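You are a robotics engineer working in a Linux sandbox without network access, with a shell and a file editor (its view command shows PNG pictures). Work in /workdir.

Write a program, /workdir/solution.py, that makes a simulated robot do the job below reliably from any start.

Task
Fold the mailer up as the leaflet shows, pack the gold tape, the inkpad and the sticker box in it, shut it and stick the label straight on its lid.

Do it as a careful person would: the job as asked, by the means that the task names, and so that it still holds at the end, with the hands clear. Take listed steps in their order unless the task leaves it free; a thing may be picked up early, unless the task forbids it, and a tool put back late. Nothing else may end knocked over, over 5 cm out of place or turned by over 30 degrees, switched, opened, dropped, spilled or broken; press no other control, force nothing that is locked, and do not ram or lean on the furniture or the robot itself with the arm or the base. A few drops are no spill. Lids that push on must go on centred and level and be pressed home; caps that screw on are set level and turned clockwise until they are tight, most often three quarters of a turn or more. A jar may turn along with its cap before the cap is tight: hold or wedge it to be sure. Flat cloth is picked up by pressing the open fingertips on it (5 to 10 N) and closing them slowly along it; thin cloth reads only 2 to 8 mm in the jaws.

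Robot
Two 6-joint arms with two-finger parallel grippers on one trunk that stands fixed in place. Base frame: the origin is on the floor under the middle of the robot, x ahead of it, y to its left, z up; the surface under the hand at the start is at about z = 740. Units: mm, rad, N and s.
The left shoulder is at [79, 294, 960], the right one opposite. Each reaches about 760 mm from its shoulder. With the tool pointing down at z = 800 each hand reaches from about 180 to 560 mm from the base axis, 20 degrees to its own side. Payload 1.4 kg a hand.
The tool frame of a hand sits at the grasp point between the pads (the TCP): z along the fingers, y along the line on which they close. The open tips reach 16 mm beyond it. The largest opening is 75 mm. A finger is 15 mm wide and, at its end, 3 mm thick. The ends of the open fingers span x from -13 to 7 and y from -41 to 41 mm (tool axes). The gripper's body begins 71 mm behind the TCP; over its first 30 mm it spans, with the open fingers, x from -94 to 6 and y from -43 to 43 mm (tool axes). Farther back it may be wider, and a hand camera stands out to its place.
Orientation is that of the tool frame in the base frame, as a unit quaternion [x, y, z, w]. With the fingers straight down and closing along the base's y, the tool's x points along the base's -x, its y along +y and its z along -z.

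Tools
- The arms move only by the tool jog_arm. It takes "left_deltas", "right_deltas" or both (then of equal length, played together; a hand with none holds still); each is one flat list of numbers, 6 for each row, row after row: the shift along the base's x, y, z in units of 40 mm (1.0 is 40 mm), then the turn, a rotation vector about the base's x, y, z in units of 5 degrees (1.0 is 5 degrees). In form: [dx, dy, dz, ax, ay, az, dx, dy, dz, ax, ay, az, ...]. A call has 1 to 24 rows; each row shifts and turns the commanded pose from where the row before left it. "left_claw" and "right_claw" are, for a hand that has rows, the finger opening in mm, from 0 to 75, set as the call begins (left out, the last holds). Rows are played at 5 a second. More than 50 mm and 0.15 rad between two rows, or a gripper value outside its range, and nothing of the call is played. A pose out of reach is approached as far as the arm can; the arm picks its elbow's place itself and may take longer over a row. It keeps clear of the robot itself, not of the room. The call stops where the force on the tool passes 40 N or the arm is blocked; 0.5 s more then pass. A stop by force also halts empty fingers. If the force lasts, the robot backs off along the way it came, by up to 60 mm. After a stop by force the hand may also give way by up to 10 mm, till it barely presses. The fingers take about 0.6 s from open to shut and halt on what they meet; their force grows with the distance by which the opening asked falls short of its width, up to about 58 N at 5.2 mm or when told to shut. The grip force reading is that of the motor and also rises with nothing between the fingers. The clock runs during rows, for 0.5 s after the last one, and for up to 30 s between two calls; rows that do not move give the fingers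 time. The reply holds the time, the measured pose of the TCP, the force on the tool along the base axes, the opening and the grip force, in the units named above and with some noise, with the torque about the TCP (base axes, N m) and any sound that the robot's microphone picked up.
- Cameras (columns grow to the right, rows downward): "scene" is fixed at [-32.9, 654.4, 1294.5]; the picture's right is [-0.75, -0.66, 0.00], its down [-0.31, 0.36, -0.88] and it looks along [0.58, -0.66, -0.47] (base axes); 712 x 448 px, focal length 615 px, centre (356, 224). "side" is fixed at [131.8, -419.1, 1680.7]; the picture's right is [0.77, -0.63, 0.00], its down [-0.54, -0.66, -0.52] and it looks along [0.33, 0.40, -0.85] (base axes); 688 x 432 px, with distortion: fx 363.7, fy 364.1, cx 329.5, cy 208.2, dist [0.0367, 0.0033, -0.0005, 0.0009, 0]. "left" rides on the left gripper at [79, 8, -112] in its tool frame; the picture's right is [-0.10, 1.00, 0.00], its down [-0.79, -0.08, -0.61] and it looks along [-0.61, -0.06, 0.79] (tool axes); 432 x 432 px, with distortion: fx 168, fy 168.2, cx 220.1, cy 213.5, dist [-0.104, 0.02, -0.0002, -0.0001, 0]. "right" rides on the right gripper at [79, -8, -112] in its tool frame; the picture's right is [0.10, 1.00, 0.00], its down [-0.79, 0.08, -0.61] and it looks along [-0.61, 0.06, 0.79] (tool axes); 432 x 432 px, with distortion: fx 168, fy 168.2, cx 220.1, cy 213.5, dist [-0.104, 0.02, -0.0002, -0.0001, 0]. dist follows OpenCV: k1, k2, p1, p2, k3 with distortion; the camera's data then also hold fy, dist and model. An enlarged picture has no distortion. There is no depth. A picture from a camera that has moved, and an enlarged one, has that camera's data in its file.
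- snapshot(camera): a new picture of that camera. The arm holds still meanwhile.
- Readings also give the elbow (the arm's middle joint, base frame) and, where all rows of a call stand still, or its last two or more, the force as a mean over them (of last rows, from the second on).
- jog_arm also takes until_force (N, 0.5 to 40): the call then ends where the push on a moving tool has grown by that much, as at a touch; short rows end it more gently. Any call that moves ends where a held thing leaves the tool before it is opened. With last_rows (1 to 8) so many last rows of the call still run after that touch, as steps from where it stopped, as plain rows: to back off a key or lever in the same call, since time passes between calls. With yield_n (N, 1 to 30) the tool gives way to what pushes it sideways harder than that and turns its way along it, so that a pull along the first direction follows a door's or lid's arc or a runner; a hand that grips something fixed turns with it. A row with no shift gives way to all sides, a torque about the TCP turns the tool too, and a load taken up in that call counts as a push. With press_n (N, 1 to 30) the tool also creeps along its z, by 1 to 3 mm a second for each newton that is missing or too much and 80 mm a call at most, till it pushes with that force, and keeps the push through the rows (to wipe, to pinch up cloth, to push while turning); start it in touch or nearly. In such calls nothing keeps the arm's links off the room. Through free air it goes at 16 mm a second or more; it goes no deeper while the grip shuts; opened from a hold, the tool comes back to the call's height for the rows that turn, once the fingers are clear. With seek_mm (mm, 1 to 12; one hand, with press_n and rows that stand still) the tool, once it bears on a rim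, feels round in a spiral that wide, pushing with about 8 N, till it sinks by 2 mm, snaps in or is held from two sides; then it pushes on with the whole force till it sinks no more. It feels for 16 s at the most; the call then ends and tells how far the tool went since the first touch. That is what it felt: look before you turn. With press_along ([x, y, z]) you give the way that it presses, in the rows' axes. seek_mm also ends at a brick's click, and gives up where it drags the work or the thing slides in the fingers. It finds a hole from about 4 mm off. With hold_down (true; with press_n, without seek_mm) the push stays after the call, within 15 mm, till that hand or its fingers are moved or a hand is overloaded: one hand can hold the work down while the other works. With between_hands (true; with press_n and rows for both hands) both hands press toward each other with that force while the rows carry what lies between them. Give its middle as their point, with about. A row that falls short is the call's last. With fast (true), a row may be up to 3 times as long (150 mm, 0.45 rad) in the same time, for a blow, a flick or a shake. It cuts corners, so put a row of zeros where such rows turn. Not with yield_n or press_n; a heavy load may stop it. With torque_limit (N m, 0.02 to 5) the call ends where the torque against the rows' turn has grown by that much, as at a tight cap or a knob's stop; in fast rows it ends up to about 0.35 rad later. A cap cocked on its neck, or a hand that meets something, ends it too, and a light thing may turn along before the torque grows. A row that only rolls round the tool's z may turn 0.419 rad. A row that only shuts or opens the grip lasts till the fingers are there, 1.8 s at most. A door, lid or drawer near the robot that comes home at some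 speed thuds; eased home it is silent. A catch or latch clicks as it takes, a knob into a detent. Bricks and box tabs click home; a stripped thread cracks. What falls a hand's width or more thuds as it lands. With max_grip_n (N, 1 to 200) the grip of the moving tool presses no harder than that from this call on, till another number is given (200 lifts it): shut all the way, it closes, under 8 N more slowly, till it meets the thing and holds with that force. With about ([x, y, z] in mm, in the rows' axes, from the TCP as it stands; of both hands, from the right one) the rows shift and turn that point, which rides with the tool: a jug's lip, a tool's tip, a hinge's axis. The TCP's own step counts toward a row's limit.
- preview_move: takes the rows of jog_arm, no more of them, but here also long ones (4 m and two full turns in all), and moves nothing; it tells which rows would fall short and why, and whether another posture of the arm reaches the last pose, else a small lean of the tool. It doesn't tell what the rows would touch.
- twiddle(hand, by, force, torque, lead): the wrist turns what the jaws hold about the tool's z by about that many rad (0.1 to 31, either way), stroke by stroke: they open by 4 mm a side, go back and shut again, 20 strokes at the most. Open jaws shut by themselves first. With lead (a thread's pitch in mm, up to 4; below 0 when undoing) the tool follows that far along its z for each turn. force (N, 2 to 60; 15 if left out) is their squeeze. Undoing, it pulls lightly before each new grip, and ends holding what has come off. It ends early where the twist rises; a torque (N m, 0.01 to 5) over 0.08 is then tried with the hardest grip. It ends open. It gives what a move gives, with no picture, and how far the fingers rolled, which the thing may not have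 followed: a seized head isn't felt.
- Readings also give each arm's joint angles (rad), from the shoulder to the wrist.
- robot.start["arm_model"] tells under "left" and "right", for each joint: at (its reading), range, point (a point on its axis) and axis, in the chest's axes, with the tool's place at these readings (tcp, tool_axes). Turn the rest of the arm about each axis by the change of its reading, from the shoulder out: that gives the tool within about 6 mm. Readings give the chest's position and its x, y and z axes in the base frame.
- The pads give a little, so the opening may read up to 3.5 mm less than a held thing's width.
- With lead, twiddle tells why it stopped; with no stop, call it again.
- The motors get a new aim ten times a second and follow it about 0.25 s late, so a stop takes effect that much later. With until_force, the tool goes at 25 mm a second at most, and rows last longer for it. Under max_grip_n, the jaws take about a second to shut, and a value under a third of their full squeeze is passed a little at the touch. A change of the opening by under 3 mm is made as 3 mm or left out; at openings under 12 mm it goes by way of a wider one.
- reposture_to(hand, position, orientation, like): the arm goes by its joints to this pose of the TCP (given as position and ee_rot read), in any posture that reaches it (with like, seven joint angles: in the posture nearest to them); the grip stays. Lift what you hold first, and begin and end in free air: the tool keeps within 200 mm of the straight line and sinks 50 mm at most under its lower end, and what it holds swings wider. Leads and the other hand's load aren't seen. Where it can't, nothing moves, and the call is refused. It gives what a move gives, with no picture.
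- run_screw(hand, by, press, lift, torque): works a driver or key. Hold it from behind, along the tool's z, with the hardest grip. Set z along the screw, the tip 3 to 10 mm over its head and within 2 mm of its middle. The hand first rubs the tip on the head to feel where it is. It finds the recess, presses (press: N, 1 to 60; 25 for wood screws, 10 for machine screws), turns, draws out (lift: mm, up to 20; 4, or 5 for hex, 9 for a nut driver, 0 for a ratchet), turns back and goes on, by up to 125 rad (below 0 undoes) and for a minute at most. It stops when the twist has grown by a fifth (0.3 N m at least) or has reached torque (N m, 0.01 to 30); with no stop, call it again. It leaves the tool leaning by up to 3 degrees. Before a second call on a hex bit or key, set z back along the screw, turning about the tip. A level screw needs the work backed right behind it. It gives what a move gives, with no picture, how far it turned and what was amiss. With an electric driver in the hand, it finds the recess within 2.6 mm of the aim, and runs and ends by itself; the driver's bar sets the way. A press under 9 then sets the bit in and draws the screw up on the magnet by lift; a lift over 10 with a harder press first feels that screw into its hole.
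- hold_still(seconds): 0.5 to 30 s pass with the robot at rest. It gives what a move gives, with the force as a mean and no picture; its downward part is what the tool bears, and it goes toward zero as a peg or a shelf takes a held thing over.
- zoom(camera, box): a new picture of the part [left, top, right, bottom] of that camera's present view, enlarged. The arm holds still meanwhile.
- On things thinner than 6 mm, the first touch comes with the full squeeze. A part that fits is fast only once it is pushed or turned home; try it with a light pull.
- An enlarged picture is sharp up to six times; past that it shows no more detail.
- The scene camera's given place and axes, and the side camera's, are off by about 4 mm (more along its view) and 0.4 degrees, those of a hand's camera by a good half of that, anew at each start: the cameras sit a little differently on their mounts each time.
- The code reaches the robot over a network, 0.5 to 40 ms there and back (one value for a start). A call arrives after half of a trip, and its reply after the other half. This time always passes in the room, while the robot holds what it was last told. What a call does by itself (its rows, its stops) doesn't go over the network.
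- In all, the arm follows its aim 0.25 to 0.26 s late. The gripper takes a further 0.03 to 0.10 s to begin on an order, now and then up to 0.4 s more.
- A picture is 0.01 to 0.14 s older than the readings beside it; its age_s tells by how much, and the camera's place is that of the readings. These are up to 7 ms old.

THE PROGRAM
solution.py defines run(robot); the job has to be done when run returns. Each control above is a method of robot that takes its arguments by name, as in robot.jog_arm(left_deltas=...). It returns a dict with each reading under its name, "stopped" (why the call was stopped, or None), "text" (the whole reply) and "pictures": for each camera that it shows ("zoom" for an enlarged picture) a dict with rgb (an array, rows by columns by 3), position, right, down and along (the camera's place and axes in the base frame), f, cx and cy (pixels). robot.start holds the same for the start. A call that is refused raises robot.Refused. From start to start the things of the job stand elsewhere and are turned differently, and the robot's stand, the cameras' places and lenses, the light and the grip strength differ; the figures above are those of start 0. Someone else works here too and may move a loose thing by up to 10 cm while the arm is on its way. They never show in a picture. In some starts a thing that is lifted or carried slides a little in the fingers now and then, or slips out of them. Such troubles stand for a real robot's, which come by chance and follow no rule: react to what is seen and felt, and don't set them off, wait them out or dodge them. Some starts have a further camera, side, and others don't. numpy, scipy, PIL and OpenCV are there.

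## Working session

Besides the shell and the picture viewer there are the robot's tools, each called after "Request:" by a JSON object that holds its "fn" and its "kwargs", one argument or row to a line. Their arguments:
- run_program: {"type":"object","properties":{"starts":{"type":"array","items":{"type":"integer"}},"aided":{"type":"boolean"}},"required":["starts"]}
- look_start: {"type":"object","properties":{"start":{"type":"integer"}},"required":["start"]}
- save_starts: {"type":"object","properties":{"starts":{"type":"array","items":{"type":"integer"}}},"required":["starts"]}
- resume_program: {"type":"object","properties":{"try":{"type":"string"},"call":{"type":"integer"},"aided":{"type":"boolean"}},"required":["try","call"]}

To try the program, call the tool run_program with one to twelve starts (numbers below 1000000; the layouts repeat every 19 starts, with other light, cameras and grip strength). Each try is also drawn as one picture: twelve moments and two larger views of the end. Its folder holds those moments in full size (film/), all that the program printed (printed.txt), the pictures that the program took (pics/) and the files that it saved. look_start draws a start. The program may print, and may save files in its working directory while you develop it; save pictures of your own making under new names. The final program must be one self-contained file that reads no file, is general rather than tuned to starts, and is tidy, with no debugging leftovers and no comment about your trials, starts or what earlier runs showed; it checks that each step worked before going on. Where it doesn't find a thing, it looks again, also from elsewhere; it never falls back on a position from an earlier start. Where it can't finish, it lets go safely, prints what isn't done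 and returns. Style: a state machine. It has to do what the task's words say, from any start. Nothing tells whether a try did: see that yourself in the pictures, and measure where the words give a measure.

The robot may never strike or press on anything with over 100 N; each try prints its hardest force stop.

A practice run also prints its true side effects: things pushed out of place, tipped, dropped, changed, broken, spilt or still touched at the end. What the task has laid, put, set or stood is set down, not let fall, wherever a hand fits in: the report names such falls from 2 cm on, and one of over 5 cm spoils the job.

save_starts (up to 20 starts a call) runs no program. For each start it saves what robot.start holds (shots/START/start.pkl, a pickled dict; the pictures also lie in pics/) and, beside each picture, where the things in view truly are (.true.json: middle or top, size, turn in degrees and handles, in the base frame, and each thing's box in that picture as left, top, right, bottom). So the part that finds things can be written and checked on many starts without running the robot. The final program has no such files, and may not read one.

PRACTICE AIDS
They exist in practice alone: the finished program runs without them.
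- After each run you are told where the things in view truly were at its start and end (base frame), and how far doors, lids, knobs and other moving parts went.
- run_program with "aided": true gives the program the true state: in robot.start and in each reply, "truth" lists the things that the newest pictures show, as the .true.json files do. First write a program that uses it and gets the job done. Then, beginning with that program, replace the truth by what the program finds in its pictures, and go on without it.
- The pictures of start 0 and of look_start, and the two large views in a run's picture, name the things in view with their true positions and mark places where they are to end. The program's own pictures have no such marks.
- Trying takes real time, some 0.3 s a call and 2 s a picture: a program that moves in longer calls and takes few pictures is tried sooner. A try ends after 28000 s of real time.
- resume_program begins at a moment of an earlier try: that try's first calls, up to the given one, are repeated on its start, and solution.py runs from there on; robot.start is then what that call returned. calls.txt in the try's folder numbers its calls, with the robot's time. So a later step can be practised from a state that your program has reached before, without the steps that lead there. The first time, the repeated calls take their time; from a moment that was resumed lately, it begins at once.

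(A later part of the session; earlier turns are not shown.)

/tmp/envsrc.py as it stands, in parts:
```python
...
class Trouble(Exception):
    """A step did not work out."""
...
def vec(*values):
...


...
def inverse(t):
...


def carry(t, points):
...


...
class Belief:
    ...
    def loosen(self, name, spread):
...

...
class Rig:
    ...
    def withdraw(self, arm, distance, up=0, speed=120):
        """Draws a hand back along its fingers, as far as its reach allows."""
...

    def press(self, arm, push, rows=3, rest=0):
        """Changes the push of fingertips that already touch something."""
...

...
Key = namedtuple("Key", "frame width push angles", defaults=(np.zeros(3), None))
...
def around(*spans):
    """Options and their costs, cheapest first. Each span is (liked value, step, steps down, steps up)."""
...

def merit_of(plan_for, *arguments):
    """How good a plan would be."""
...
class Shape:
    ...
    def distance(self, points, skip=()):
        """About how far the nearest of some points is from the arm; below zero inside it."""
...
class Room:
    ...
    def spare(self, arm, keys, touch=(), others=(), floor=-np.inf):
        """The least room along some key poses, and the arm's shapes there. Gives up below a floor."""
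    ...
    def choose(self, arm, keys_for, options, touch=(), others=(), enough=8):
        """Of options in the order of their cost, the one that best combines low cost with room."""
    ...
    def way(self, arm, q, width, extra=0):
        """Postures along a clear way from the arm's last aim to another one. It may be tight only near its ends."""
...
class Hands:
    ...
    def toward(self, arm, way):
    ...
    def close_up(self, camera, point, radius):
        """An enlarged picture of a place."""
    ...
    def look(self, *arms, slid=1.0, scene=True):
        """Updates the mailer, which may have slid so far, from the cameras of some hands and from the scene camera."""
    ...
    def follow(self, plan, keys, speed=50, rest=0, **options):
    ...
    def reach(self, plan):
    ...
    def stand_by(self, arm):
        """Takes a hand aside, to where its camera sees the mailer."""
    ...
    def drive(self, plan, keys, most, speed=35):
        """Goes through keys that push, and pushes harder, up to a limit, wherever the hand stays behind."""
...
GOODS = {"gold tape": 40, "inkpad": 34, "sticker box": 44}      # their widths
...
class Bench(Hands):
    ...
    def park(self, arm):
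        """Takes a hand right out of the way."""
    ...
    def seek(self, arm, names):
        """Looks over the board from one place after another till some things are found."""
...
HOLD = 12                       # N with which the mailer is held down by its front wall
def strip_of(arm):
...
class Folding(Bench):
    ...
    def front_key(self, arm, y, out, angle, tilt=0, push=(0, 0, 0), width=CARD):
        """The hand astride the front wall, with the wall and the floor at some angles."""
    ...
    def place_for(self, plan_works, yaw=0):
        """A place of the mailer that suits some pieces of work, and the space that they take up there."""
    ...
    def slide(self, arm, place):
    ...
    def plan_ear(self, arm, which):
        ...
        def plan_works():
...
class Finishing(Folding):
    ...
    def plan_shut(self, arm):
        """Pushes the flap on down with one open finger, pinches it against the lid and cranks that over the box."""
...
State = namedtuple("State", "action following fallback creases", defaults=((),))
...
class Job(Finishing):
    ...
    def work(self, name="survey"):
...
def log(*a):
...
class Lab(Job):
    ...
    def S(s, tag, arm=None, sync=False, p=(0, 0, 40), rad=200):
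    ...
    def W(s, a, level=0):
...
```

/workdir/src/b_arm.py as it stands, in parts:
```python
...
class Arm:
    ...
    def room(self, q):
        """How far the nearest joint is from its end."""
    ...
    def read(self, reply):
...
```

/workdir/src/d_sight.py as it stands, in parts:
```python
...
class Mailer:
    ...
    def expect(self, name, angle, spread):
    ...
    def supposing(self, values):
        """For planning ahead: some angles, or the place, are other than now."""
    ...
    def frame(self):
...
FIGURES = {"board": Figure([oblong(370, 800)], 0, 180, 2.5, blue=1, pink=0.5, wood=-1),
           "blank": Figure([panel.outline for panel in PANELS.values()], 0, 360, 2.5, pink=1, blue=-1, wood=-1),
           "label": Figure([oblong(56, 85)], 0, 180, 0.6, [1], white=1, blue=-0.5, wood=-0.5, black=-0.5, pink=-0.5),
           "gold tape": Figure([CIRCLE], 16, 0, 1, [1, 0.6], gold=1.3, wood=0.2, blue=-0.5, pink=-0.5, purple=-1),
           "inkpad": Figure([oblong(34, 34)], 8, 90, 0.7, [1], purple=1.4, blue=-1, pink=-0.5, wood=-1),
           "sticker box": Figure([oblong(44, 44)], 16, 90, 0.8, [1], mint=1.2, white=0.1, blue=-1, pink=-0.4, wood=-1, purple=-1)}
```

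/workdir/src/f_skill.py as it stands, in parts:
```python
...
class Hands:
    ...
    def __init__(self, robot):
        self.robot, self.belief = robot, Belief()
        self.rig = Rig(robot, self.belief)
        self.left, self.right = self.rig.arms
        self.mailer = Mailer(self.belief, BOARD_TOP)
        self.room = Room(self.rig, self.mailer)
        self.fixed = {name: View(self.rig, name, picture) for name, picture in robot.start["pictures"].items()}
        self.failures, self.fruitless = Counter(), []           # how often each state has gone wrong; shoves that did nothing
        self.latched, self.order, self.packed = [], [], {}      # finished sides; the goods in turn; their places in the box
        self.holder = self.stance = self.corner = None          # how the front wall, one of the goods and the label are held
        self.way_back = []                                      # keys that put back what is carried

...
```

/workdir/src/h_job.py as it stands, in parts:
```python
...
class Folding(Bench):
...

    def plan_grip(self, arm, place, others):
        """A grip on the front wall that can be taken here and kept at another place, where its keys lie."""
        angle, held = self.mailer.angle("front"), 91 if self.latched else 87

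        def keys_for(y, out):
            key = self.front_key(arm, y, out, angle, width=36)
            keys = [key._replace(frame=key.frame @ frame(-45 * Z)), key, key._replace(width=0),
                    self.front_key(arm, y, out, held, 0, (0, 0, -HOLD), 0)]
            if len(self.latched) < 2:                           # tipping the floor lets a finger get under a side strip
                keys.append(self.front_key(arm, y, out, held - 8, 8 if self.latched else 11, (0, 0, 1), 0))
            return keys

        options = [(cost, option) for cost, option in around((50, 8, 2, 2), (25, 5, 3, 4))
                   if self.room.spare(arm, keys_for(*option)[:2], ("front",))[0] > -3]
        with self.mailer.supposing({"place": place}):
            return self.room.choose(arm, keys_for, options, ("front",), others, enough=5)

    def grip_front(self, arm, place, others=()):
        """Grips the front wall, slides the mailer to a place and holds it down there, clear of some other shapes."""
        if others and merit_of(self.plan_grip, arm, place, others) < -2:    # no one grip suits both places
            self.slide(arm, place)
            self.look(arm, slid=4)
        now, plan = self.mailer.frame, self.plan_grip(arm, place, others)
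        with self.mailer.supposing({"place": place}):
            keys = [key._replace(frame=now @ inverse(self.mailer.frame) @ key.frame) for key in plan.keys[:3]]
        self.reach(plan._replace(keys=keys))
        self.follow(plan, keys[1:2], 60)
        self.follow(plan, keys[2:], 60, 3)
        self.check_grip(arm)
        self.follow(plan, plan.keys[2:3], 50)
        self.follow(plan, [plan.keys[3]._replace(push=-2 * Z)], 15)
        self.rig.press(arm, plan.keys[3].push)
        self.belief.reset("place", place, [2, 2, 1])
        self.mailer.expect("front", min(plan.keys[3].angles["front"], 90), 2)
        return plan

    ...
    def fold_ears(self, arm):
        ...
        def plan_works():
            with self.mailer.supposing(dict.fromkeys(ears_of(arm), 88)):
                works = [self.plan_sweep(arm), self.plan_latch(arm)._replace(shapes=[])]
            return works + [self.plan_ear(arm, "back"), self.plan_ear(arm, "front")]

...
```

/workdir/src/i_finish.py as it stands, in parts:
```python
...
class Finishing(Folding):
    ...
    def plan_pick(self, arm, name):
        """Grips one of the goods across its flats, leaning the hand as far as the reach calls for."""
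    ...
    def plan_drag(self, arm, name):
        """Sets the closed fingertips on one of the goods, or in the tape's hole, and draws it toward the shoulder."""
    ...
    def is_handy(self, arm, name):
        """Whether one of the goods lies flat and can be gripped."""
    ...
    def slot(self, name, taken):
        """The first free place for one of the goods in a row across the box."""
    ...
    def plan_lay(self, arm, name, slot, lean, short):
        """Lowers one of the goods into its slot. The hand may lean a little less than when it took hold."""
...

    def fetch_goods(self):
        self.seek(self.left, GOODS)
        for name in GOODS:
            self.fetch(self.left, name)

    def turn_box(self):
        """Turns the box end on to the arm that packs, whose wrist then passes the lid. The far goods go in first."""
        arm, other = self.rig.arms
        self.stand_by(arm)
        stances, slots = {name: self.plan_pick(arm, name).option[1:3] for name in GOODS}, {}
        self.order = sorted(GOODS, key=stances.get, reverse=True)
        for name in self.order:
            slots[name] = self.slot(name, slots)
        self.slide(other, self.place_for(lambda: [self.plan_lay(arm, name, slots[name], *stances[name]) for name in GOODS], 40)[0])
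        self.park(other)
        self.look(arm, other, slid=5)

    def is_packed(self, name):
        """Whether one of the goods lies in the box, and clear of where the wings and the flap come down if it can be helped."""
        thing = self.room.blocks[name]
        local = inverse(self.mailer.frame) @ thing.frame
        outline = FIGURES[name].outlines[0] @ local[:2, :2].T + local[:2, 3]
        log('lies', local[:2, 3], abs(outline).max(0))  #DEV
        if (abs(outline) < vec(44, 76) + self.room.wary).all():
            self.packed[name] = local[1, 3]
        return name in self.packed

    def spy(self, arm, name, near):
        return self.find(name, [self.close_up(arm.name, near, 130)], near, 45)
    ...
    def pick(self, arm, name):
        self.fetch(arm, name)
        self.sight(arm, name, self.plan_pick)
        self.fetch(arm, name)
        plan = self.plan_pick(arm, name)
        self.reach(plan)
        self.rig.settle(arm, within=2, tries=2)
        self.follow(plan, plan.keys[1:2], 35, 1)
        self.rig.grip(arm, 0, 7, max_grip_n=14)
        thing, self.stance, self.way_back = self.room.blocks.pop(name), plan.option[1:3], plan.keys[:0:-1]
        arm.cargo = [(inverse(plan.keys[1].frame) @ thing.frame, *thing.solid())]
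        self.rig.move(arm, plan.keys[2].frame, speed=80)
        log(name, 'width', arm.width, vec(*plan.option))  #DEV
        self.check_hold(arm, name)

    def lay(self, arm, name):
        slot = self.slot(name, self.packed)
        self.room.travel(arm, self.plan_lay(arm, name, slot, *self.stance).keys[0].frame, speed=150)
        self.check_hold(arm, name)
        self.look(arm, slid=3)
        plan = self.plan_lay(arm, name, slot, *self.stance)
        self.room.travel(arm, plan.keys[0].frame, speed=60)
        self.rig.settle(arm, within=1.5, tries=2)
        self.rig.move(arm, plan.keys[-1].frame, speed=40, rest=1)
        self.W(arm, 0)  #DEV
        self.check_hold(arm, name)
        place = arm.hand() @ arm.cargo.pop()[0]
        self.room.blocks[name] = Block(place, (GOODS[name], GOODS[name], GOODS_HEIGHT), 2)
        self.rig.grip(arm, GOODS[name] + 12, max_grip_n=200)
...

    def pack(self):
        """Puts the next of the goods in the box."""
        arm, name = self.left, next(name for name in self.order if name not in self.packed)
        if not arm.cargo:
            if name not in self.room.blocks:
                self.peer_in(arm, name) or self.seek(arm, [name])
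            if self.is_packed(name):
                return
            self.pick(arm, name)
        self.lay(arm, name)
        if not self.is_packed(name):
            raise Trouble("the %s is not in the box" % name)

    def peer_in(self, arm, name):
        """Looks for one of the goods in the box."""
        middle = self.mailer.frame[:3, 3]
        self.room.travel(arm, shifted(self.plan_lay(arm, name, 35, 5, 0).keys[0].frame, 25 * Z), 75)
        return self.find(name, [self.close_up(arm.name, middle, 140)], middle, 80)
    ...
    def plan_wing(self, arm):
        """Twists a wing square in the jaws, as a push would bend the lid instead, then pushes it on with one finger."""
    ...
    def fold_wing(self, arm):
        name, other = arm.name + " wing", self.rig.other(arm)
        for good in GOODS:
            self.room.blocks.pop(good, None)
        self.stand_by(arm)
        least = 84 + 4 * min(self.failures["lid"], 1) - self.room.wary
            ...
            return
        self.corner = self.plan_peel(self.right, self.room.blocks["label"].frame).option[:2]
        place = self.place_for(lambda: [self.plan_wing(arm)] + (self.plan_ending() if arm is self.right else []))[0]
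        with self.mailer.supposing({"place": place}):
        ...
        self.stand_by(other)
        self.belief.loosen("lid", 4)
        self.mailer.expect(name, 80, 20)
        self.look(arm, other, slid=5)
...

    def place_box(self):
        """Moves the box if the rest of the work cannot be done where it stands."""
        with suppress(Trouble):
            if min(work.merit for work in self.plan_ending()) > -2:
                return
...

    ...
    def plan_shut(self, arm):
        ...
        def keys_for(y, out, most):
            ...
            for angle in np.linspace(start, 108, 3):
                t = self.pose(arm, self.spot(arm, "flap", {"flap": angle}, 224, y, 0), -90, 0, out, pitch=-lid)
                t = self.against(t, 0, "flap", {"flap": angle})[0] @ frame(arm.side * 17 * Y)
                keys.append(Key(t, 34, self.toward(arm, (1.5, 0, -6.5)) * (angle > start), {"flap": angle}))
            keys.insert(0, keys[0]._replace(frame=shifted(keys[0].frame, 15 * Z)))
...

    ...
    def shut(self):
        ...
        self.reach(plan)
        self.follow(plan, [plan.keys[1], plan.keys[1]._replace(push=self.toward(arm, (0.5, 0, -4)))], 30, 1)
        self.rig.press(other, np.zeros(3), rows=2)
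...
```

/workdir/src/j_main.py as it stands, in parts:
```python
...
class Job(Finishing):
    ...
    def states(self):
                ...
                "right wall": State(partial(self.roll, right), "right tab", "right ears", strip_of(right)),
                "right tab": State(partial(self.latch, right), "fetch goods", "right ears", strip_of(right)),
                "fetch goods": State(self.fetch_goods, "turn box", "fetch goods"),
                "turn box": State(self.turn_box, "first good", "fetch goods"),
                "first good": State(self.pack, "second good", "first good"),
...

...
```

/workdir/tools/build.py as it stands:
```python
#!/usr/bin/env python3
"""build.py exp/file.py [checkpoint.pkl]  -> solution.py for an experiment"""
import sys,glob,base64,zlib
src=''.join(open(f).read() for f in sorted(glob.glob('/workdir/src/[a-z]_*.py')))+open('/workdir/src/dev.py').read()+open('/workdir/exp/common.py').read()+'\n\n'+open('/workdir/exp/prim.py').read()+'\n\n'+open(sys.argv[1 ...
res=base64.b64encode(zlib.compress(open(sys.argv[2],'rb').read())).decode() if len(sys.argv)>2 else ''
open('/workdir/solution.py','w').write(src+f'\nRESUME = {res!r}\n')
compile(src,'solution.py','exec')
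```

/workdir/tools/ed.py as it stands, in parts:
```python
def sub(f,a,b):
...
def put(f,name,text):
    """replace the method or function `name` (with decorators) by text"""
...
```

```bash
cd /workdir; cat src/g_bench.py; cat tools/final.py; cat tools/dry.py | head -120
```

```text
# ---------------------------------------------------------------- finding things and placing the blank

GOODS = {"gold tape": 40, "inkpad": 34, "sticker box": 44}      # their widths
GOODS_HEIGHT = 16
# Goods lie on the board, tipped over its far edge or on the table beyond: the top's height, its tilt, and its range in the board's x.
RESTS = [(BOARD_TOP + 16, 0, -220, 191), (BOARD_TOP + 12.5, 26, 184, 212), (BOARD_TOP + 4, 0, 203, 300)]
SURE = 0.25                     # how well a thing's silhouette has to fit
MIDDLE, GYRATION = vec(47, 0, 0), 131           # of the flat blank
PUSH_SPOTS = [(-102.3, 28, 180), (-102.3, 76, 180), (-72, 134.7, 90), (-47, 176, 177), (-30, 197.5, 90), (30, 197.5, 90),
              (47, 176, 3), (72, 134.7, 90), (165, 121.1, 90), (187, 104, 19), (218, 74.5, 90), (247, 42, 0), (247, 8, 0)]
Shove = namedtuple("Shove", "spot inward motions")


def shoves():
    """How the blank slides, step by step, when a fingertip pushes at a spot of its edge."""
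    for x, y, facing in PUSH_SPOTS:
        for side in (1, -1):
            spot, inward = vec(x, side * y, 0), turn(side * facing * DEG * Z) @ -X
            for skew in (-18, 0, 18):
                way = turn(skew * DEG * Z) @ inward
                spin = cross(spot - MIDDLE, way) / GYRATION ** 2
                scale = 14 / np.linalg.norm(way + cross(spin, spot - MIDDLE))
                step = shifted(about(MIDDLE, scale * spin), scale * way)
                yield Shove(spot, inward, np.array([np.linalg.matrix_power(step, k) for k in range(11)]))


SHOVES = list(shoves())


def planar(points):
    """Level points as complex numbers."""
    return points[..., 0] + 1j * points[..., 1]


class Course:
    """What it costs to push the blank to a goal from any place on the board, without running it into things.

    A place is that of the blank's middle and its bearing, both as complex numbers in the board's frame."""

    def __init__(self, room, goal):
        board, rim = room.blocks["board"], np.vstack([points[cut][::7] for points, _, cut in RIMS.values()])
        grid = carry(board.frame, lattice((-500, 500, 201), (-700, 700, 281), (6, 6, 1))).reshape(281, 201, 3)
        charts = {name: room.blocks[name].distances(grid) for name in ("feeder", "leaflet", *GOODS)}
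        firm, loose = np.minimum(charts["feeder"], charts["leaflet"]), np.min([charts[name] for name in GOODS], 0)
        inside = (board.half - abs(carry(inverse(board.frame), grid)))[..., :2].min(-1)
        stretch = np.min([abs(np.linalg.norm((grid - arm.points[0])[..., :2], axis=-1) - 410) for arm in room.rig.arms], 0)
        barred = (inside < 6) | (firm < 55) | (loose < 18) | (stretch > 185) | (grid[..., 0] < 200)
        self.board, self.tip_cost, rim_cost = board.frame, 1e4 * barred + np.maximum(stretch - 110, 0) / 8, 0
        for name, chart in charts.items():
            block = room.blocks[name]
            may_slide = name in GOODS and carry(inverse(board.frame), block.frame[:3, 3])[0] < 135
            berth = min(8 if may_slide else 14, block.distances(carry(goal, rim)).min() - 3)
            rim_cost = rim_cost + (0.7 if may_slide else 3) * np.maximum(berth - chart, 0)
        angles, ys, xs = np.meshgrid(np.arange(48) * np.pi / 24, np.arange(-280, 281, 14), np.arange(-126, 127, 14), indexing="ij")
        middles, bearings, (end, facing) = (xs + 1j * ys).ravel(), np.exp(1j * angles).ravel(), self.place(goal)
        self.place_cost = (self.at(rim_cost, middles[:, None] + bearings[:, None] * planar(rim - MIDDLE)).max(1)
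                           + 10 * np.maximum(90 - self.at(inside, middles), 0))
        misses = np.linalg.norm([(middles - end).real, (middles - end).imag / 2, 100 * np.angle(bearings / facing)], axis=0)
        self.rest = 60 * np.maximum(misses - 12, 0)
        strokes = [[part[1::2].copy() for part in self.strokes(shove, middles, bearings)] for shove in SHOVES]
        for _ in range(12):
            for costs, cells in strokes:
                self.rest = np.minimum(self.rest, (costs + self.rest[cells]).min(0))

    def place(self, t):
        t = inverse(self.board) @ t
        return planar(carry(t, MIDDLE)), planar(t[:3, 0])

    @staticmethod
    def at(chart, points):
        return chart[np.clip(points.imag / 5 + 140.5, 0, 280).astype(int), np.clip(points.real / 5 + 100.5, 0, 200).astype(int)]

    def strokes(self, shove, middles, bearings):
        """For each length of a shove from each of some places: its cost, and the cell of places in which it ends."""
        after = middles + bearings * planar(shove.motions[:, :3, :3] @ MIDDLE + shove.motions[:, :3, 3] - MIDDLE)[:, None]
        turned = bearings * planar(shove.motions[:, :3, 0])[:, None]
        tips = after + turned * planar(shove.spot - np.outer([12] + [2] * 10, shove.inward) - MIDDLE)[:, None]
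        cells = np.ravel_multi_index(np.round([np.angle(turned) * 24 / np.pi, after.imag / 14 + 20, after.real / 14 + 9]).astype(int),
                                     (48, 41, 19), ("wrap", "clip", "clip"))
        costs = 70 + np.cumsum(10 + self.place_cost[cells] + self.at(self.tip_cost, tips), 0)
        return costs[1:].astype(np.float32), cells[1:].astype(np.uint16)

    def ranking(self, t):
        """The shoves from a frame of the blank, best first, each with its number and cut to its best length."""
        totals = [(costs + self.rest[cells])[:, 0] for costs, cells in (self.strokes(shove, *self.place(t)) for shove in SHOVES)]
        log('shove plan %.0f' % np.min(totals))  #DEV
        return [(k, SHOVES[k]._replace(motions=SHOVES[k].motions[:totals[k].argmin() + 2])) for k in np.argsort(np.min(totals, 1))]


class Bench(Hands):
    """Finds the things on the table and pushes the blank to where both hands can work on it."""

    def hover(self, arm, point, yaw=0, back=0, out=0):
        """Brings an open hand to about some place in free air."""
        def keys_for(*place):
            return [Key(frame(place, pointing(arm.side * yaw, (-back, arm.side * out))), 75)]

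        options = around((np.clip(point[0], 300, 540), 35, 3, 1), (point[1], 35, 1, 1), (point[2], 25, 0, 2))
        self.reach(self.room.choose(arm, keys_for, options, others=self.room.other(arm), enough=12))

    def park(self, arm):
        """Takes a hand right out of the way."""
        self.let_go(arm)
        self.hover(arm, carry(self.room.blocks["board"].frame, [-90, arm.side * 380, 200]), -55)

    def find_board(self, views):
        board, fit = FIGURES["board"].find(views, (440, 0, BOARD_TOP), 250, 0, 20)
        if fit < SURE:
            raise Trouble("the board is not in sight")
        self.room.blocks.update(board=Block(board @ frame(-6 * Z), (370, 800, 12), 3),
                                table=Block(board @ frame([150, 0, -32]), (700, 1600, 40), 3),
                                leaflet=Block(board @ frame([245, 0, -12], turn(20 * DEG * Y)) @ frame([50, 0, 150]), (100, 800, 340), 0))
        return board

    def find(self, name, views, near, reach):
        """Looks for the label or one of the goods round a point, and notes where it is. A doubtful spot gets a closer look."""
        board, place, fit = self.room.blocks["board"].frame, None, 0
        tried = []  #DEV
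        for level, tipped, first, last in RESTS if name in GOODS else [(LABEL_TOP, 0, -300, 300)]:
            zone = Block(board @ frame((first + last) / 2 * X), (last - first, 1600, 400), 0)
            if zone.distances(near) < reach:
                top, merit = FIGURES[name].find(views, (*near[:2], level), reach, tilt=turn(tipped * DEG * board[:3, 1]), zone=zone)
                merit += 0.12 * bool(tipped)                    # it then shows less of itself
                tried.append((top, merit, (inverse(board) @ top)[0, 3] - 185))  #DEV
                if merit > fit:
                    place, fit = top, merit
        self.found(name, views, near, reach, place, fit, tried)  #DEV
        if fit < (0.6 if name in GOODS else 0.8) - 0.15 * (reach < 50):
            return reach > 50 and fit > 0.35 and self.find(name, [self.close_up(views[0].camera, place[:3, 3], 80)], place[:3, 3], 50)
        if name in GOODS:
            self.room.blocks[name] = Block(place @ frame(-GOODS_HEIGHT / 2 * Z), (GOODS[name], GOODS[name], GOODS_HEIGHT), 2)
        else:
            self.room.blocks.update(label=Block(place, (56, 85, 2), 6), feeder=Block(place @ frame([58, 0, -38]), (122, 120, 75), 4))
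        return True

    def seek(self, arm, names):
        """Looks over the board from one place after another till some things are found."""
        board, names = self.room.blocks["board"].frame, list(names)
        for x, y, yaw in ((-20, 260, 0), (20, 150, 35), (-30, 390, -45), (-120, 220, 0), (-40, 30, 0)):
            self.hover(arm, carry(board, [x, arm.side * y, 175]), yaw, 27)
            near = carry(board, [20, arm.side * 200, 0])
            views = [self.close_up(arm.name, carry(board, [50, arm.side * min(y + 80, 270), 30]), 280)]
            names = [name for name in names if not self.find(name, views, near, 260)]
            if not names:
                return
        raise Trouble("the %s is not in sight" % names[0])

    def survey(self):
        """Finds everything, and calibrates the arms and their cameras on the blank's outline."""
        if self.failures["survey"]:
            for arm in self.rig.arms:
                self.hover(arm, vec(340 + 40 * self.failures["survey"], arm.side * 240, 950), -30)
        views = [self.view(camera) for camera in ("scene", "left", "right")]
        blank, fit = FIGURES["blank"].find(views, self.find_board(views)[:3, 3], 250)
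        if fit < SURE:
            raise Trouble("the blank is not in sight")
        self.belief.reset("place", (*blank[:2, 3], heading(blank) / DEG), (12, 12, 3))
        middle = np.clip(carry(blank, MIDDLE), (400, -80, 0), (500, 100, 999))
        for k, (x, y, *stance) in enumerate([(-85, 120, -25, 0, 0), (-25, 110, -60, 0, 20), (-105, 120, 10, 15, 15)]):
            for arm in sorted(self.rig.arms, key=lambda arm: arm.side * (arm.goal()[1, 3] - middle[1])):
                self.hover(arm, middle + [x, arm.side * y, 95], *stance)
                if k == 0:
                    self.view(arm.name, [95, 110, 345, 300]).find_fingers()
            views = [self.close_up("scene", middle, 290), self.view("left"), self.view("right")]
            self.before(views)  #DEV
            fit = self.mailer.match(views)
            self.report(views, fit)  #DEV
        if fit < 0.4:
            raise Trouble("the blank is not where it was seen")
        self.seek(self.left, GOODS)
        self.seek(self.right, ["label"])
        self.find_board([self.view(camera) for camera in ("scene", "left", "right")])

    def plan_shove(self, arm, shove):
        """A closed hand, pressed lightly on the board, pushes the blank along by its edge."""
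        base = self.mailer.frame
        track = [carry(base @ motion, shove.spot - 2.2 * shove.inward) for motion in shove.motions]
        track.append(track[-1] + 7 * unit(track[-1] - track[-2]))        # the soft arm gives way by about that much
        first, inward = track[0] - 10 * base[:3, :3] @ shove.inward, (base @ shove.motions[len(track) // 2])[:3, :3] @ shove.inward
        steps = [(first + 14 * Z, 0 * Z), (first - Z, 0 * Z), (first - Z, -3 * Z)]
        steps += [(b - Z, 2 * unit(b - a) - 3 * Z) for a, b in zip([first] + track, track)]
        steps += [(track[-1] - 3 * inward, 0 * Z), (track[-1] - 6 * inward + 35 * Z, 0 * Z)]

        def keys_for(yaw, lean):
            axes = pointing(yaw, lean * unit((arm.points[0] - first)[:2]))
            return [Key(frame(point, axes) @ frame(np.clip(60 * axes[2, 0], -6, 6) * X), 0, push) for point, push in steps]

        across, ahead = (np.arctan2(*way[1::-1]) / DEG for way in (inward, first - arm.points[0]))
        options = [(abs(off) / 30 + abs(wrapped(across + half + off - ahead, 360)) / 90 + abs(lean) / 12, (across + half + off, lean))
                   for half in (-90, 90) for off in (0, -20, 20) for lean in (-16, -8, 0, 8, 15, 22, 28)]
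        return self.room.choose(arm, keys_for, sorted(options), ("board", *PANELS), enough=6)

    def choose_shove(self, course):
        """The best shove for which a hand has room, its number and that hand."""
        for number, shove in course.ranking(self.mailer.frame)[:16]:
            if number not in self.fruitless:
                merits = [merit_of(self.plan_shove, arm, shove) for arm in self.rig.arms]
                if max(merits) > -1:
                    return shove, number, self.rig.arms[np.argmax(merits)]
        raise Trouble("the blank cannot be pushed into place")

    def shove(self, course):
        """Pushes the blank one stroke along a course."""
        shove, number, arm = self.choose_shove(course)
        other = self.rig.other(arm)
        self.fruitless.append(number)
        self.park(other)
        plan = self.approach(lambda: self.plan_shove(arm, shove), other)
        self.rig.settle(arm, within=2.5, tries=2)
        self.follow(plan, plan.keys[1:2], 25)
        low = self.touch_down(plan, plan.keys[2])
        self.follow(plan, [key._replace(frame=shifted(key.frame, -low * Z)) for key in plan.keys[3:-2]], 45, 1)
        self.follow(plan, plan.keys[-2:], 45)
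        before, after = self.mailer.frame, self.mailer.frame @ shove.motions[-1]
        self.belief.reset("place", (*after[:2, 3], heading(after) / DEG), 2)
        log('expect', self.belief['place'], shove.spot, len(shove.motions) - 1)  #DEV
        self.look(arm, other, slid=2 + 2 * len(shove.motions))
        if np.linalg.norm(carry(self.mailer.frame, shove.spot) - carry(before, shove.spot)) > 6:
            self.fruitless.clear()
#!/usr/bin/env python3
"""final.py [out] -> the stripped program"""
import glob,sys
src=''.join(open(f).read() for f in sorted(glob.glob('/workdir/src/[a-z]_*.py')))
src=''.join(l for l in src.splitlines(True) if not l.rstrip().endswith('#DEV'))
compile(src,'solution.py','exec');open(sys.argv[1] if sys.argv[1:] else '/workdir/solution.py','w').write(src)
#!/usr/bin/env python3
"""kinematic dry run of solution.py: dry.py LAYOUT [x y]  (uses the checkpoint built in, if any)"""
import sys,pickle,glob,json,os,time,numpy as np
G={'__name__':'sol'};exec(compile(open('/workdir/solution.py').read(),'solution.py','exec'),G)
s=int(sys.argv[1])%19;st=pickle.load(open(f'/workdir/shots/{s}/start.pkl','rb'))
T={}
for f in glob.glob(f'/workdir/shots/{s}/pics/*.true.json'):
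    d=json.load(open(f))
    for t in (d if isinstance(d,list) else d['things']): T[t['name']]=t
if len(sys.argv)>2: T['mailer']['centre'][:2]=map(float,sys.argv[2:4]);T['mailer']['yaw']=-90
st['truth']=[t for n,t in T.items() if not n.startswith('mailer ')]
class Fake:
    start=st;Refused=RuntimeError
    def snapshot(s,camera,box=None): return {'pictures':{camera:st['pictures'][camera]}}
    zoom=snapshot
    def reposture_to(s,**k): return {"text":"time"}
    def hold_still(s,seconds): tm[0]+=seconds; return {"text":"time"}
tm=[0]
def send(self,orders,claws=None,stops=0,**o0):
    self.clicks+=1;tm[0]+=max(map(len,orders.values()))*.2+.5
    for a,r in orders.items():
        S=G['Shape'];o=self.other(a);O=[S(o,o.sent,o.claw),S(o,o.aim,o.claw)]
        d=np.array([[min(x.distance(y.skin),y.distance(x.skin)) for y in O] for x in [S(a,q,a.claw) for q in r[::2]]])
        if d.min()<int(os.environ.get('NEAR',7)): print('    near other',a.name,d.min(0).round(),'row',d.min(1).argmin()*2,'of',len(r))
        a.sent=r[-1];a.q=a.aim.copy();a.force=np.zeros(3)
        if claws and a in claws:a.claw=claws[a];a.width=max(a.claw,2) if o0.get('max_grip_n')!=14 and not a.cargo else 40
G['Rig'].hear=lambda s,r:r;G['Rig'].send=send;G['Mailer'].match=lambda *a,**k:1;G['dump']=lambda *a:0
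G['Mailer'].merits=np.zeros(3);G['Mailer'].gauge=lambda s,v,h,a,b:(88 if s.angle(h)>70 else s.angle(h),1);G['Mailer'].track=lambda *a,**k:1
fr=lambda t:G['frame'](t['centre'],G['turn'](G['Z']*(t['yaw']+90)*G['DEG']))
if 'blue project board' not in T: b=fr(T['label'])@G['frame']([-30,290,-81]);T['blue project board']=dict(centre=b[:3,3],yaw=T['label']['yaw'])
def find(s,views,c,*a,**kw):
    n=[k for k,v in G['FIGURES'].items() if v is s][0];f=fr(T[{'board':'blue project board','blank':'mailer'}.get(n,n)]);f[2,3]=c[2]
    if a[0]==30: f=G['frame'](c,G['turn'](G['Z']*.7))
    if a[0]==45: f[:3,3]=c; T[n]['centre'][:2]=c[:2]
    if a[0]==20: f=G['frame'](c,G['turn'](G['Z']*a[1]*G['DEG']))
    return f,(1 if a[0]!=3 and np.allclose(kw.get('tilt',np.eye(3)),np.eye(3)) else 0)
G['Figure'].find=find
for n in('report','before','W','S','mark','L','found'): setattr(G['Lab'],n,lambda *a,**k:{})
G['View'].find_fingers=lambda s:True;G['DRY']=int(os.environ.get('V',1));G['Lab'].mark=lambda s,n:print(n,end='; ');G['Lab'].check_angle=lambda *a:0
os.chdir('/tmp');t0=time.time()
G['run'](Fake());print('dry done',round(tm[0]),'s; cpu',round(time.time()-t0))
```

```bash
cd /workdir; cp -r src bak/src_c14end; cat > /tmp/e.py <<'EOF'
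exec(open('/workdir/tools/ed.py').read())
put('h','plan_grip','''
    def plan_grip(self, arm, others, place=None):
        """A grip on the front wall, clear of other shapes. Given a place, it is taken here and kept there, where its keys lie."""
        angle, held, boxed = self.mailer.angle("front"), 91 if self.latched else 87, len(self.latched) == 2

        def keys_for(y, out):
            key = self.front_key(arm, y, out, angle, width=36)
            keys = [key._replace(frame=key.frame @ frame(-45 * Z)), key, key._replace(width=0),
                    self.front_key(arm, y, out, held, 0, (0, 0, -HOLD), 0)]
            if not boxed:                                       # tipping the floor lets a finger get under a side strip
                keys.append(self.front_key(arm, y, out, held - 8, 8 if self.latched else 11, (0, 0, 1), 0))
            return keys

        options = [(cost, option) for cost, option in around((50, 8, 2, 2), (35, 5, 5, 2) if boxed else (25, 5, 3, 4))
                   if place is None or self.room.spare(arm, keys_for(*option)[:2], ("front",))[0] > -3]
        with self.mailer.supposing({} if place is None else {"place": place}):
            return self.room.choose(arm, keys_for, options, ("front",), others, enough=5)

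    def with_grip(self, *works):
        """Some pieces of work of one hand, along with the other hand's grip on the front wall."""
        grip = self.plan_grip(self.rig.other(works[0].arm), sum((work.shapes for work in works), []))
        return [*works, grip._replace(shapes=[])]
''')
sub('h','merit_of(self.plan_grip, arm, place, others)','merit_of(self.plan_grip, arm, others, place)')
sub('h','self.plan_grip(arm, place, others)','self.plan_grip(arm, others, place)')
sub('h','''            return works + [self.plan_ear(arm, "back"), self.plan_ear(arm, "front")]''',
'''            return self.with_grip(*works, self.plan_ear(arm, "back"), self.plan_ear(arm, "front"))''')
sub('i','self.place_for(lambda: [self.plan_wing(arm)] + (','self.place_for(lambda: self.with_grip(self.plan_wing(arm)) + (')
sub('i','''        self.belief.loosen("lid", 4)
        self.mailer.expect(name, 80, 20)''','''        self.belief.loosen("lid", 1.5)
        self.mailer.expect(name, 86, 8)''')
put('i','fetch_goods','''
    def move_box(self, arm, plan_works, least, yaw=0):
        """Slides the box with one hand, unless some pieces of work have enough room where it stands."""
        other = self.rig.other(arm)
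        with suppress(Trouble):
            if min(work.merit for work in plan_works()) > least:
                return
        self.stand_by(other)
        self.slide(arm, self.place_for(plan_works, yaw)[0])
        self.stand_by(arm)
        self.look(arm, other, slid=5)

    def plan_taking(self, arm, name):
        """How one of the goods would be gripped, or drawn nearer, with the box out of the way. Notes how the hand will lean."""
        with self.mailer.supposing({"place": vec(0, -2000, 0)}):
            handy = self.is_handy(arm, name)
            plan = self.plan_pick(arm, name) if handy else self.plan_drag(arm, name)
        self.stances[name] = plan.option[1:3] if handy else (35, 0)
        return plan

    def beside_box(self, plan):
        """A plan, rated by the room that the box leaves for it."""
        card = np.vstack(list(self.room.card().values()))
        return plan._replace(merit=max(min(shape.distance(card) for shape in plan.shapes) - 3, -3))
''')
put('i','turn_box','''
    def turn_box(self):
        """Turns the box end on to the arm that packs, whose wrist then passes the lid. The far goods go in first."""
        (arm, other), slots = self.rig.arms, dict(self.packed)
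        takings = [self.plan_taking(arm, name) for name in GOODS if name in self.room.blocks]
        self.order = [name for name in self.order or sorted(GOODS, key=self.stances.get, reverse=True) if name not in slots]
        for name in self.order:
            slots[name] = self.slot(name, slots)
        self.move_box(other, lambda: [self.plan_lay(arm, name, slots[name], *self.stances[name]) for name in self.order]
                      + [self.beside_box(plan) for plan in takings], 2 - self.room.wary, 40)
        self.park(other)

    def lies_at(self, name):
        """The frame of one of the goods in that of the box."""
        return inverse(self.mailer.frame) @ self.room.blocks[name].frame
''')
put('i','is_packed','''
    def is_packed(self, name):
        """Whether one of the goods lies in the box, and clear of where the wings and the flap come down if it can be helped."""
        local = self.lies_at(name)
        outline = FIGURES[name].outlines[0] @ local[:2, :2].T + local[:2, 3]
        log('lies', local[:2, 3], abs(outline).max(0))  #DEV
        if (abs(outline) < vec(44, 76) + self.room.wary).all():
            self.packed[name] = local[1, 3]
            del self.room.blocks[name]
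        return name in self.packed
''')
sub('i','thing, self.stance, self.way_back =','thing, self.stances[name], self.way_back =')
t=open('/workdir/src/i_finish.py').read().replace('*self.stance)','*self.stances[name])');open('/workdir/src/i_finish.py','w').write(t)
put('i','pack','''
    def pack(self):
        """Puts the next of the goods in the box. After trouble, the box may have to make room first."""
        arm, name = self.left, next(name for name in self.order if name not in self.packed)
        if not arm.cargo:
            if name not in self.room.blocks:
                self.peer_in(arm, name) or self.seek(arm, [name])
            if self.is_packed(name):
                return
        if self.room.wary and (arm.cargo or (abs(self.lies_at(name)[:2, 3]) > (52, 91)).any()):
            self.turn_box()
        if not arm.cargo:
            self.pick(arm, name)
        self.lay(arm, name)
        if not self.is_packed(name):
            raise Trouble("the %s is not in the box" % name)
''')
sub('i','''        for good in GOODS:
            self.room.blocks.pop(good, None)
''','')
put('i','place_box','''
    def place_box(self):
        self.move_box(self.left if self.belief["place"][1] > 0 else self.right, self.plan_ending, -2)
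''')
sub('f','''        self.holder = self.stance = self.corner = None          # how the front wall, one of the goods and the label are held
''','''        self.holder, self.stances, self.corner = None, {}, None  # how the front wall, the goods and the label are held
''')
sub('j','''"fetch goods", "right ears", strip_of(right)),
                "fetch goods": State(self.fetch_goods, "turn box", "fetch goods"),
                "turn box": State(self.turn_box, "first good", "fetch goods"),''','''"find goods", "right ears", strip_of(right)),
                "find goods": State(partial(self.seek, left, GOODS), "turn box", "find goods"),
                "turn box": State(self.turn_box, "first good", "find goods"),''')
# flap hand-over
sub('i','''{"flap": angle}, 224, y, 0), -90, 0, out, pitch=-lid)''','''{"flap": angle}, 229, y, 0), -90, 0, out, pitch=-lid)''')
sub('i','''frame(arm.side * 17 * Y)
                keys.append(Key(t, 34,''','''frame(arm.side * 20 * Y)
                keys.append(Key(t, 40,''')
sub('i','self.toward(arm, (0.5, 0, -4)))], 30, 1)','self.toward(arm, (1, 0, -5.5)))], 30, 1)')
EOF
python3 /tmp/e.py; grep -n "def supposing" -A16 src/d_sight.py; grep -n "def W\b\|def W(" -A14 exp/common.py; grep -n "def S(" -A10 exp/common.py; grep -n "def glide" -A28 src/b_arm.py; grep -n "== lid\|== flap" runs/099*/log.txt runs/*099*/*/log.txt 2>/dev/null | head -20; ls runs | tail -5
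```

```text
152:    def supposing(self, values):
153-        """For planning ahead: some angles, or the place, are other than now."""
154-        mean = self.belief.mean.copy()
155-        for name, value in values.items():
156-            self.belief[name][:] = value
157-        try:
158-            yield
159-        finally:
160-            self.belief.mean = mean
161-
162-    @property
163-    def frame(self):
164-        (x, y, spin), (z, roll, pitch) = self.belief["place"], self.belief["level"]
165-        return frame([x, y, self.board + z], turn(Z * spin * DEG) @ turn(vec(roll, pitch, 0) * DEG))
166-
167-    def frames(self):
168-        return panel_frames(self.frame, self.angles())
31:    def W(s, a, level=0):
32-        M = inverse(s.mailer.frame)
33-        if level <= s.LOUD: log('    ', a.name[0], (M @ a.hand())[:3, 3].round(), 'miss', (M[:3, :3] @ (a.hand()[:3, 3] - a.goal()[:3, 3])).round(), 'F', a.force.round(), 'w', a.width)
34-    def L(s, tag, arm):
35-        for c in ('scene', 'side')[:1 + ('side' in s.fixed)]: s.close_up(c, arm.hand()[:3, 3] + 20 * X, 90)
36-        s.robot.truth = sum(s.robot.truths[-2:], []); T, A = truth_of(s.robot.truth)
37-        log('#%d' % s.robot.n, tag, *[vec(*t['centre'], t['yaw'], *t['foot_top_z'][:2 * (n == 'label')]) for n, t in T.items() if 'label' in n], arm.hand()[:3, 3])
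38-    STOP = None
39-    def entering(s, name):
40-        n = s.__dict__.setdefault('entries', Counter()); s.__dict__.setdefault('failures', Counter())
41-        s.mark(name.replace(' ', '_') + ('%d' % n[name] if n[name] else '')); n[name] += 1
42-        return name == s.STOP or sum(s.failures.values()) > 5 or s.robot.t > 1800
43-    def mark(s, name):
44-        dump((s, s.robot.n), f'ck_{name}.pkl'); log('==', name, s.robot.n, 't %.0f' % s.robot.t)
45-    def setup(s):
7:    def S(s, tag, arm=None, sync=False, p=(0, 0, 40), rad=200):
8-        if arm and not isinstance(arm, str): s.view(arm.name)
9-        else:
10-            cam = arm or ('side' if 'side' in s.fixed else 'scene'); v = s.fixed[cam]; P = carry(s.mailer.frame, p); u = v.project(P); h = v.focal[0] * rad / np.linalg.norm(P - v.eye)
11-            s.view(cam, np.r_[np.maximum(u - [h, h * .63], 0), np.minimum(u + [h, h * .63], v.size)])
12-        A, m = s.truth()
13-        log('#%d' % s.robot.n, tag, s.brief(A), m)
14-        if sync:
15-            for n, a in A.items(): s.mailer.expect(n, a, .5)
16-            if m is not None: s.belief.reset('place', m[[0, 1, 3]], .5)
17-        return A
288:    def glide(self, arm, steps, speed=50, claw=None, rest=0, **options):
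289-        """Goes through pairs of a frame and the push to exert there, without a halt."""
290-        rows, pushes, start = [arm.aim], [arm.push], arm.aim
291-        for target, push in steps:
292-            part = self.trace({arm: [target]}, speed, False)[arm][1:]
293-            pushes += list(np.linspace(pushes[-1], push, len(part) + 1)[1:])
294-            rows += part
295-            arm.aim = rows[-1]
296-        arm.aim = start
297-        self.play({arm: rows}, None if claw is None else {arm: claw}, rest, {arm: np.array(pushes)}, **options)
298-
299-    def withdraw(self, arm, distance, up=0, speed=120):
300-        """Draws a hand back along its fingers, as far as its reach allows."""
301-        for share in (1, 0.8, 0.6, 0.4, 0.2):
302-            target = shifted(arm.goal() @ frame(-share * distance * Z), share * up * Z)
303-            if arm.solve(target, arm.aim) is not None:
304-                return self.move(arm, target, speed=speed)
305-
306-    def press(self, arm, push, rows=3, rest=0):
307-        """Changes the push of fingertips that already touch something."""
308-        arm.lean = np.zeros(6)
309-        self.play({arm: [arm.aim] * (rows + 1)}, None, rest, {arm: push})
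310-
311-    def grip(self, arm, width, rows=3, **options):
312-        self.send({arm: [arm.sent] * rows}, {arm: width}, **options)
313-
314-    def learn_drag(self, arm):
315-        """After a move through free air, notes how far each joint has stayed behind."""
316-        lag = arm.sent - arm.q
runs/099_start76/log.txt:154:== flap 554 t 1000
runs/099_start76/log.txt:158:== lid 565 t 1018
runs/099_start78/log.txt:176:== flap 624 t 1121
runs/099_start78/log.txt:180:== lid 634 t 1135
runs/099_start79/log.txt:135:== flap 514 t 982
runs/099_start79/log.txt:139:== lid 525 t 1001
runs/099_start81/log.txt:151:== flap 575 t 1100
runs/099_start81/log.txt:155:== lid 586 t 1118
runs/099_start82/log.txt:145:== flap 560 t 1050
runs/099_start82/log.txt:149:== lid 571 t 1068
runs/099_start89/log.txt:149:== flap 570 t 1006
runs/099_start89/log.txt:153:== lid 581 t 1024
runs/099_start90/log.txt:134:== flap 500 t 913
runs/099_start90/log.txt:138:== lid 511 t 932
runs/099_start94/log.txt:135:== flap 511 t 974
runs/099_start94/log.txt:139:== lid 522 t 993
099_start89
099_start90
099_start93
099_start94
100_start82
```

```bash
cd /workdir; cat > exp/e2.py <<'EOF'
def experiment(s, rig, L, R):
    arm, other = L, R
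    def shot(tag):
        for c in ('scene', 'side')[:1 + ('side' in s.fixed)]: s.close_up(c, carry(s.mailer.frame, [30, 0, 140]), 110)
        s.S(tag, arm); s.W(arm, 0); s.W(other, 0)
    plan = s.plan_shut(arm)
    log(plan.option, plan.merit, s.mailer.angle('lid'), s.mailer.angle('flap'), s.belief['place'])
    s.reach(plan); shot('over')
    s.follow(plan, [plan.keys[1], plan.keys[1]._replace(push=s.toward(arm, (1, 0, -5.5)))], 30, 1); shot('on')
    s.rig.press(other, np.zeros(3), rows=2)
    s.rig.grip(other, 28)
    s.rig.withdraw(other, 50); shot('handed')
    s.LOUD = 2
    s.drive(plan, plan.keys[2:4], 10, 30); shot('108')
    s.drive(plan, plan.keys[4:5], 10, 30); shot('118')
EOF
tools/build.py exp/e2.py runs/099_start82/ck_lid.pkl; cat runs/100_start82/log.txt | cut -c1-170
```

```text
[25,35,66] 5.1960067511451244 -0.24566575316537076 77.06992680858188 [454.5,21.4,0.5]
#575 over  [455,18,756,1,3]
     l [55,24,181] miss [3,-1,3] F [-3,2,-1] w 35.7
     r [34,-39,156] miss [2,-2,2] F [-0,-1,6] w 2.1
#579 on  [455,18,756,0,3]
     l [50,27,159] miss [-3,2,-4] F [5,-1,6] w 35.7
     r [34,-39,155] miss [2,-2,1] F [-1,0,5] w 2.1
#583 eased  [455,18,756,0,3]
     l [50,27,160] miss [-3,2,-2] F [5,0,6] w 35.7
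     r [35,-39,158] miss [3,-3,4] F [-2,-2,2] w 2.1
#587 opened lid=3 flap=72 [455,17,755,0,2]
     l [50,27,162] miss [-3,2,-1] F [4,0,6] w 35.7
     r [35,-40,158] miss [3,-3,4] F [-1,-1,1] w 28.1
#591 handed flap=62 [455,16,753,0,0]
     l [50,26,160] miss [-3,1,-3] F [3,0,6] w 35.7
     r [-5,-70,160] miss [-1,-1,-2] F [1,1,-2] w 28.1
#595 108 flap=69 [455,16,753,0,0]
     l [49,28,159] miss [-2,3,8] F [3,-0,10] w 35.7
     r [-5,-70,161] miss [-1,-1,-1] F [1,2,-2] w 28.1
#599 118 lid=8 flap=75 [455,16,753,0,0]
     l [38,27,156] miss [-6,2,14] F [2,1,11] w 25.8
     r [-6,-71,160] miss [-1,-1,-2] F [1,2,-2] w 28.1
```

Request:
{"fn": "resume_program", "kwargs": {
  "try": "099_start82",
  "call": 571,
  "aided": true
}}

```text
start 82: the program ran to its end; ended at 1082 s after 26 calls; force stops 0; side effects: swap box flap is still touched; picture: runs/101_start82/film.png
truly, at the start (base frame, mm): mailer middle [429.0, 58.0, 753.0], turned -90.0 degrees; gold tape middle [530.0, 298.0, 760.0], turned 48.0 degrees; mailer inside top [433.0, 58.0, 755.0], turned -90.0 degrees; inkpad middle [439.0, 300.0, 760.0], turned -68.0 degrees; sticker box middle [507.0, 403.0, 760.0], turned -3.0 degrees; label middle [531.0, -233.0, 827.0], turned -90.0 degrees; mailer right front ear middle [353.0, -52.0, 753.0], turned to -0.0 degrees (shut 90.0, open 0.0); mailer front wall middle [352.0, 58.0, 753.0], turned to 0.0 degrees (shut 90.0, open 0.0); mailer right outer wall middle [428.0, -59.0, 753.0], turned to 0.0 degrees (shut 90.0, open 0.0); mailer right wall top middle [428.0, -88.0, 753.0], turned to -0.0 degrees (shut 90.0, open 0.0); mailer left front ear middle [354.0, 168.0, 753.0], turned to -0.0 degrees (shut 90.0, open 0.0); mailer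 right inner wall middle [428.0, -116.0, 753.0], turned to -0.0 degrees (shut 90.0, open 0.0); mailer left inner wall middle [430.0, 231.0, 753.0], turned to -0.0 degrees (shut 90.0, open 0.0); mailer left wall top middle [430.0, 203.0, 753.0], turned to -0.0 degrees (shut 90.0, open 0.0); mailer left outer wall middle [430.0, 174.0, 753.0], turned to 0.0 degrees (shut 90.0, open 0.0); mailer right back ear middle [504.0, -53.0, 753.0], turned to 0.0 degrees (shut 90.0, open 0.0)
truly, at the end (base frame, mm): mailer middle [456.0, 17.0, 753.0], turned -90.0 degrees; gold tape middle [452.0, -28.0, 763.0], turned -25.0 degrees; mailer inside top [460.0, 17.0, 755.0], turned -90.0 degrees; inkpad middle [454.0, 15.0, 763.0], turned 177.0 degrees; sticker box middle [452.0, 64.0, 763.0], turned -91.0 degrees; label middle [531.0, -233.0, 827.0], turned -90.0 degrees; mailer tuck flap middle [482.0, 17.0, 890.0], turned to 124.9 degrees (shut 90.0, open 0.0); mailer lid middle [503.0, 17.0, 854.0], turned to 5.0 degrees (shut 90.0, open 0.0); mailer left lid wing middle [485.0, 97.0, 854.0], turned to 90.5 degrees (shut 90.0, open 0.0); mailer right lid wing middle [485.0, -61.0, 854.0], turned to 93.5 degrees (shut 90.0, open 0.0); mailer right wall top middle [456.0, -70.0, 804.0], turned to 94.1 degrees (shut 90.0, open 0.0); mailer left wall top middle [456.0, 105.0, 804.0], turned to 91.5 degrees (shut 90.0, open 0.0); mailer back wall middle [507.0, 17.0, 779.0], turned to 90.0 degrees (shut 90.0, open 0.0); mailer right inner wall middle [456.0, -67.0, 779.0], turned to 85.1 degrees (shut 90.0, open 0.0); mailer right outer wall middle [456.0, -74.0, 779.0], turned to 89.5 degrees (shut 90.0, open 0.0); mailer left inner wall middle [456.0, 101.0, 780.0], turned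 to 87.7 degrees (shut 90.0, open 0.0)
truly, parts that move: mailer right front ear turns from 90 (shut) to 0 (open) degrees: -0 at the start, -0 to -0 on the way, -0 at the end; mailer front wall turns from 90 (shut) to 0 (open) degrees: 0 at the start, 0 to 90.7 on the way, 90.6 at the end; mailer right outer wall turns from 90 (shut) to 0 (open) degrees: 0 at the start, 0 to 89.5 on the way, 89.5 at the end; mailer right wall top turns from 90 (shut) to 0 (open) degrees: -0 at the start, -0 to 94.1 on the way, 94.1 at the end; mailer left front ear turns from 90 (shut) to 0 (open) degrees: -0 at the start, -0 to -0 on the way, -0 at the end; mailer right inner wall turns from 90 (shut) to 0 (open) degrees: -0 at the start, -0 to 85.1 on the way, 85.1 at the end; mailer left inner wall turns from 90 (shut) to 0 (open) degrees: -0 at the start, -0 to 87.7 on the way, 87.7 at the end; mailer left wall top turns from 90 (shut) to 0 (open) degrees: -0 at the start, -0 to 91.5 on the way, 91.5 at the end
```

```bash
cd /workdir; cat runs/101_start82/log.txt | cut -c1-170; ls runs/101_start82/pics | tr '\n' ' '
```

```text
[25,35,66] 6.850253781467312 -0.24566575316537076 77.06992680858188 [454.5,21.4,0.5]
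#575 over  [455,18,757,1,3]
     l [55,24,183] miss [4,-1,4] F [-4,2,-1] w 39.7
     r [34,-39,156] miss [2,-2,2] F [-0,-0,5] w 2.1
#579 on  [455,18,756,0,3]
     l [49,26,160] miss [-2,1,-4] F [4,-1,6] w 39.7
     r [34,-39,155] miss [2,-2,1] F [-0,-0,6] w 2.1
#585 handed  [456,17,755,0,2]
     l [48,25,159] miss [-3,0,-5] F [2,0,6] w 39.7
     r [-5,-70,161] miss [-1,0,-1] F [1,3,-2] w 28.1
     l [44,26,153] miss [-5,1,-3] F [4,-0,7] w 39.7
#587 [93.] F 6.7 behind -2 flap=89 [456,17,753,0,0]
     l [44,26,149] miss [-5,1,-1] F [3,-1,7] w 39.7
#589 [108.] F 6.7 behind 0 flap=105 [456,17,753,0,0]
#592 108  [456,17,753,0,0]
     l [44,26,149] miss [-5,1,-1] F [3,-1,7] w 39.7
     r [-5,-70,161] miss [-1,-1,-1] F [0,1,-2] w 28.1
     l [38,25,141] miss [-6,0,-1] F [-1,0,9] w 25.8
#594 [125.  -0.] F 6.0 behind 0 flap=125 [456,17,753,0,0]
#597 118  [456,17,753,0,0]
     l [38,25,141] miss [-6,0,-1] F [-1,0,9] w 25.8
     r [-5,-70,161] miss [-1,-1,-1] F [2,2,-1] w 28.1
623_left.json 623_left.png 625_zoom.json 625_zoom.png 626_zoom.json 626_zoom.png 627_left.json 627_left.png 629_zoom.json 629_zoom.png 630_zoom.json 630_zoom.png 631_left.json 631_left.png 635_zoom.json 635_zoom.png 636_zoom.json 636_zoom.png 637_left.json 637_left.png 639_left.json 639_left.png 641_left.json 641_left.png 642_zoom.json 642_zoom.png 643_zoom.json 643_zoom.png 644_left.json 644_left.png 646_left.json 646_left.png 647_zoom.json 647_zoom.png 648_zoom.json 648_zoom.png 649_left.json 649_left.png 
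```

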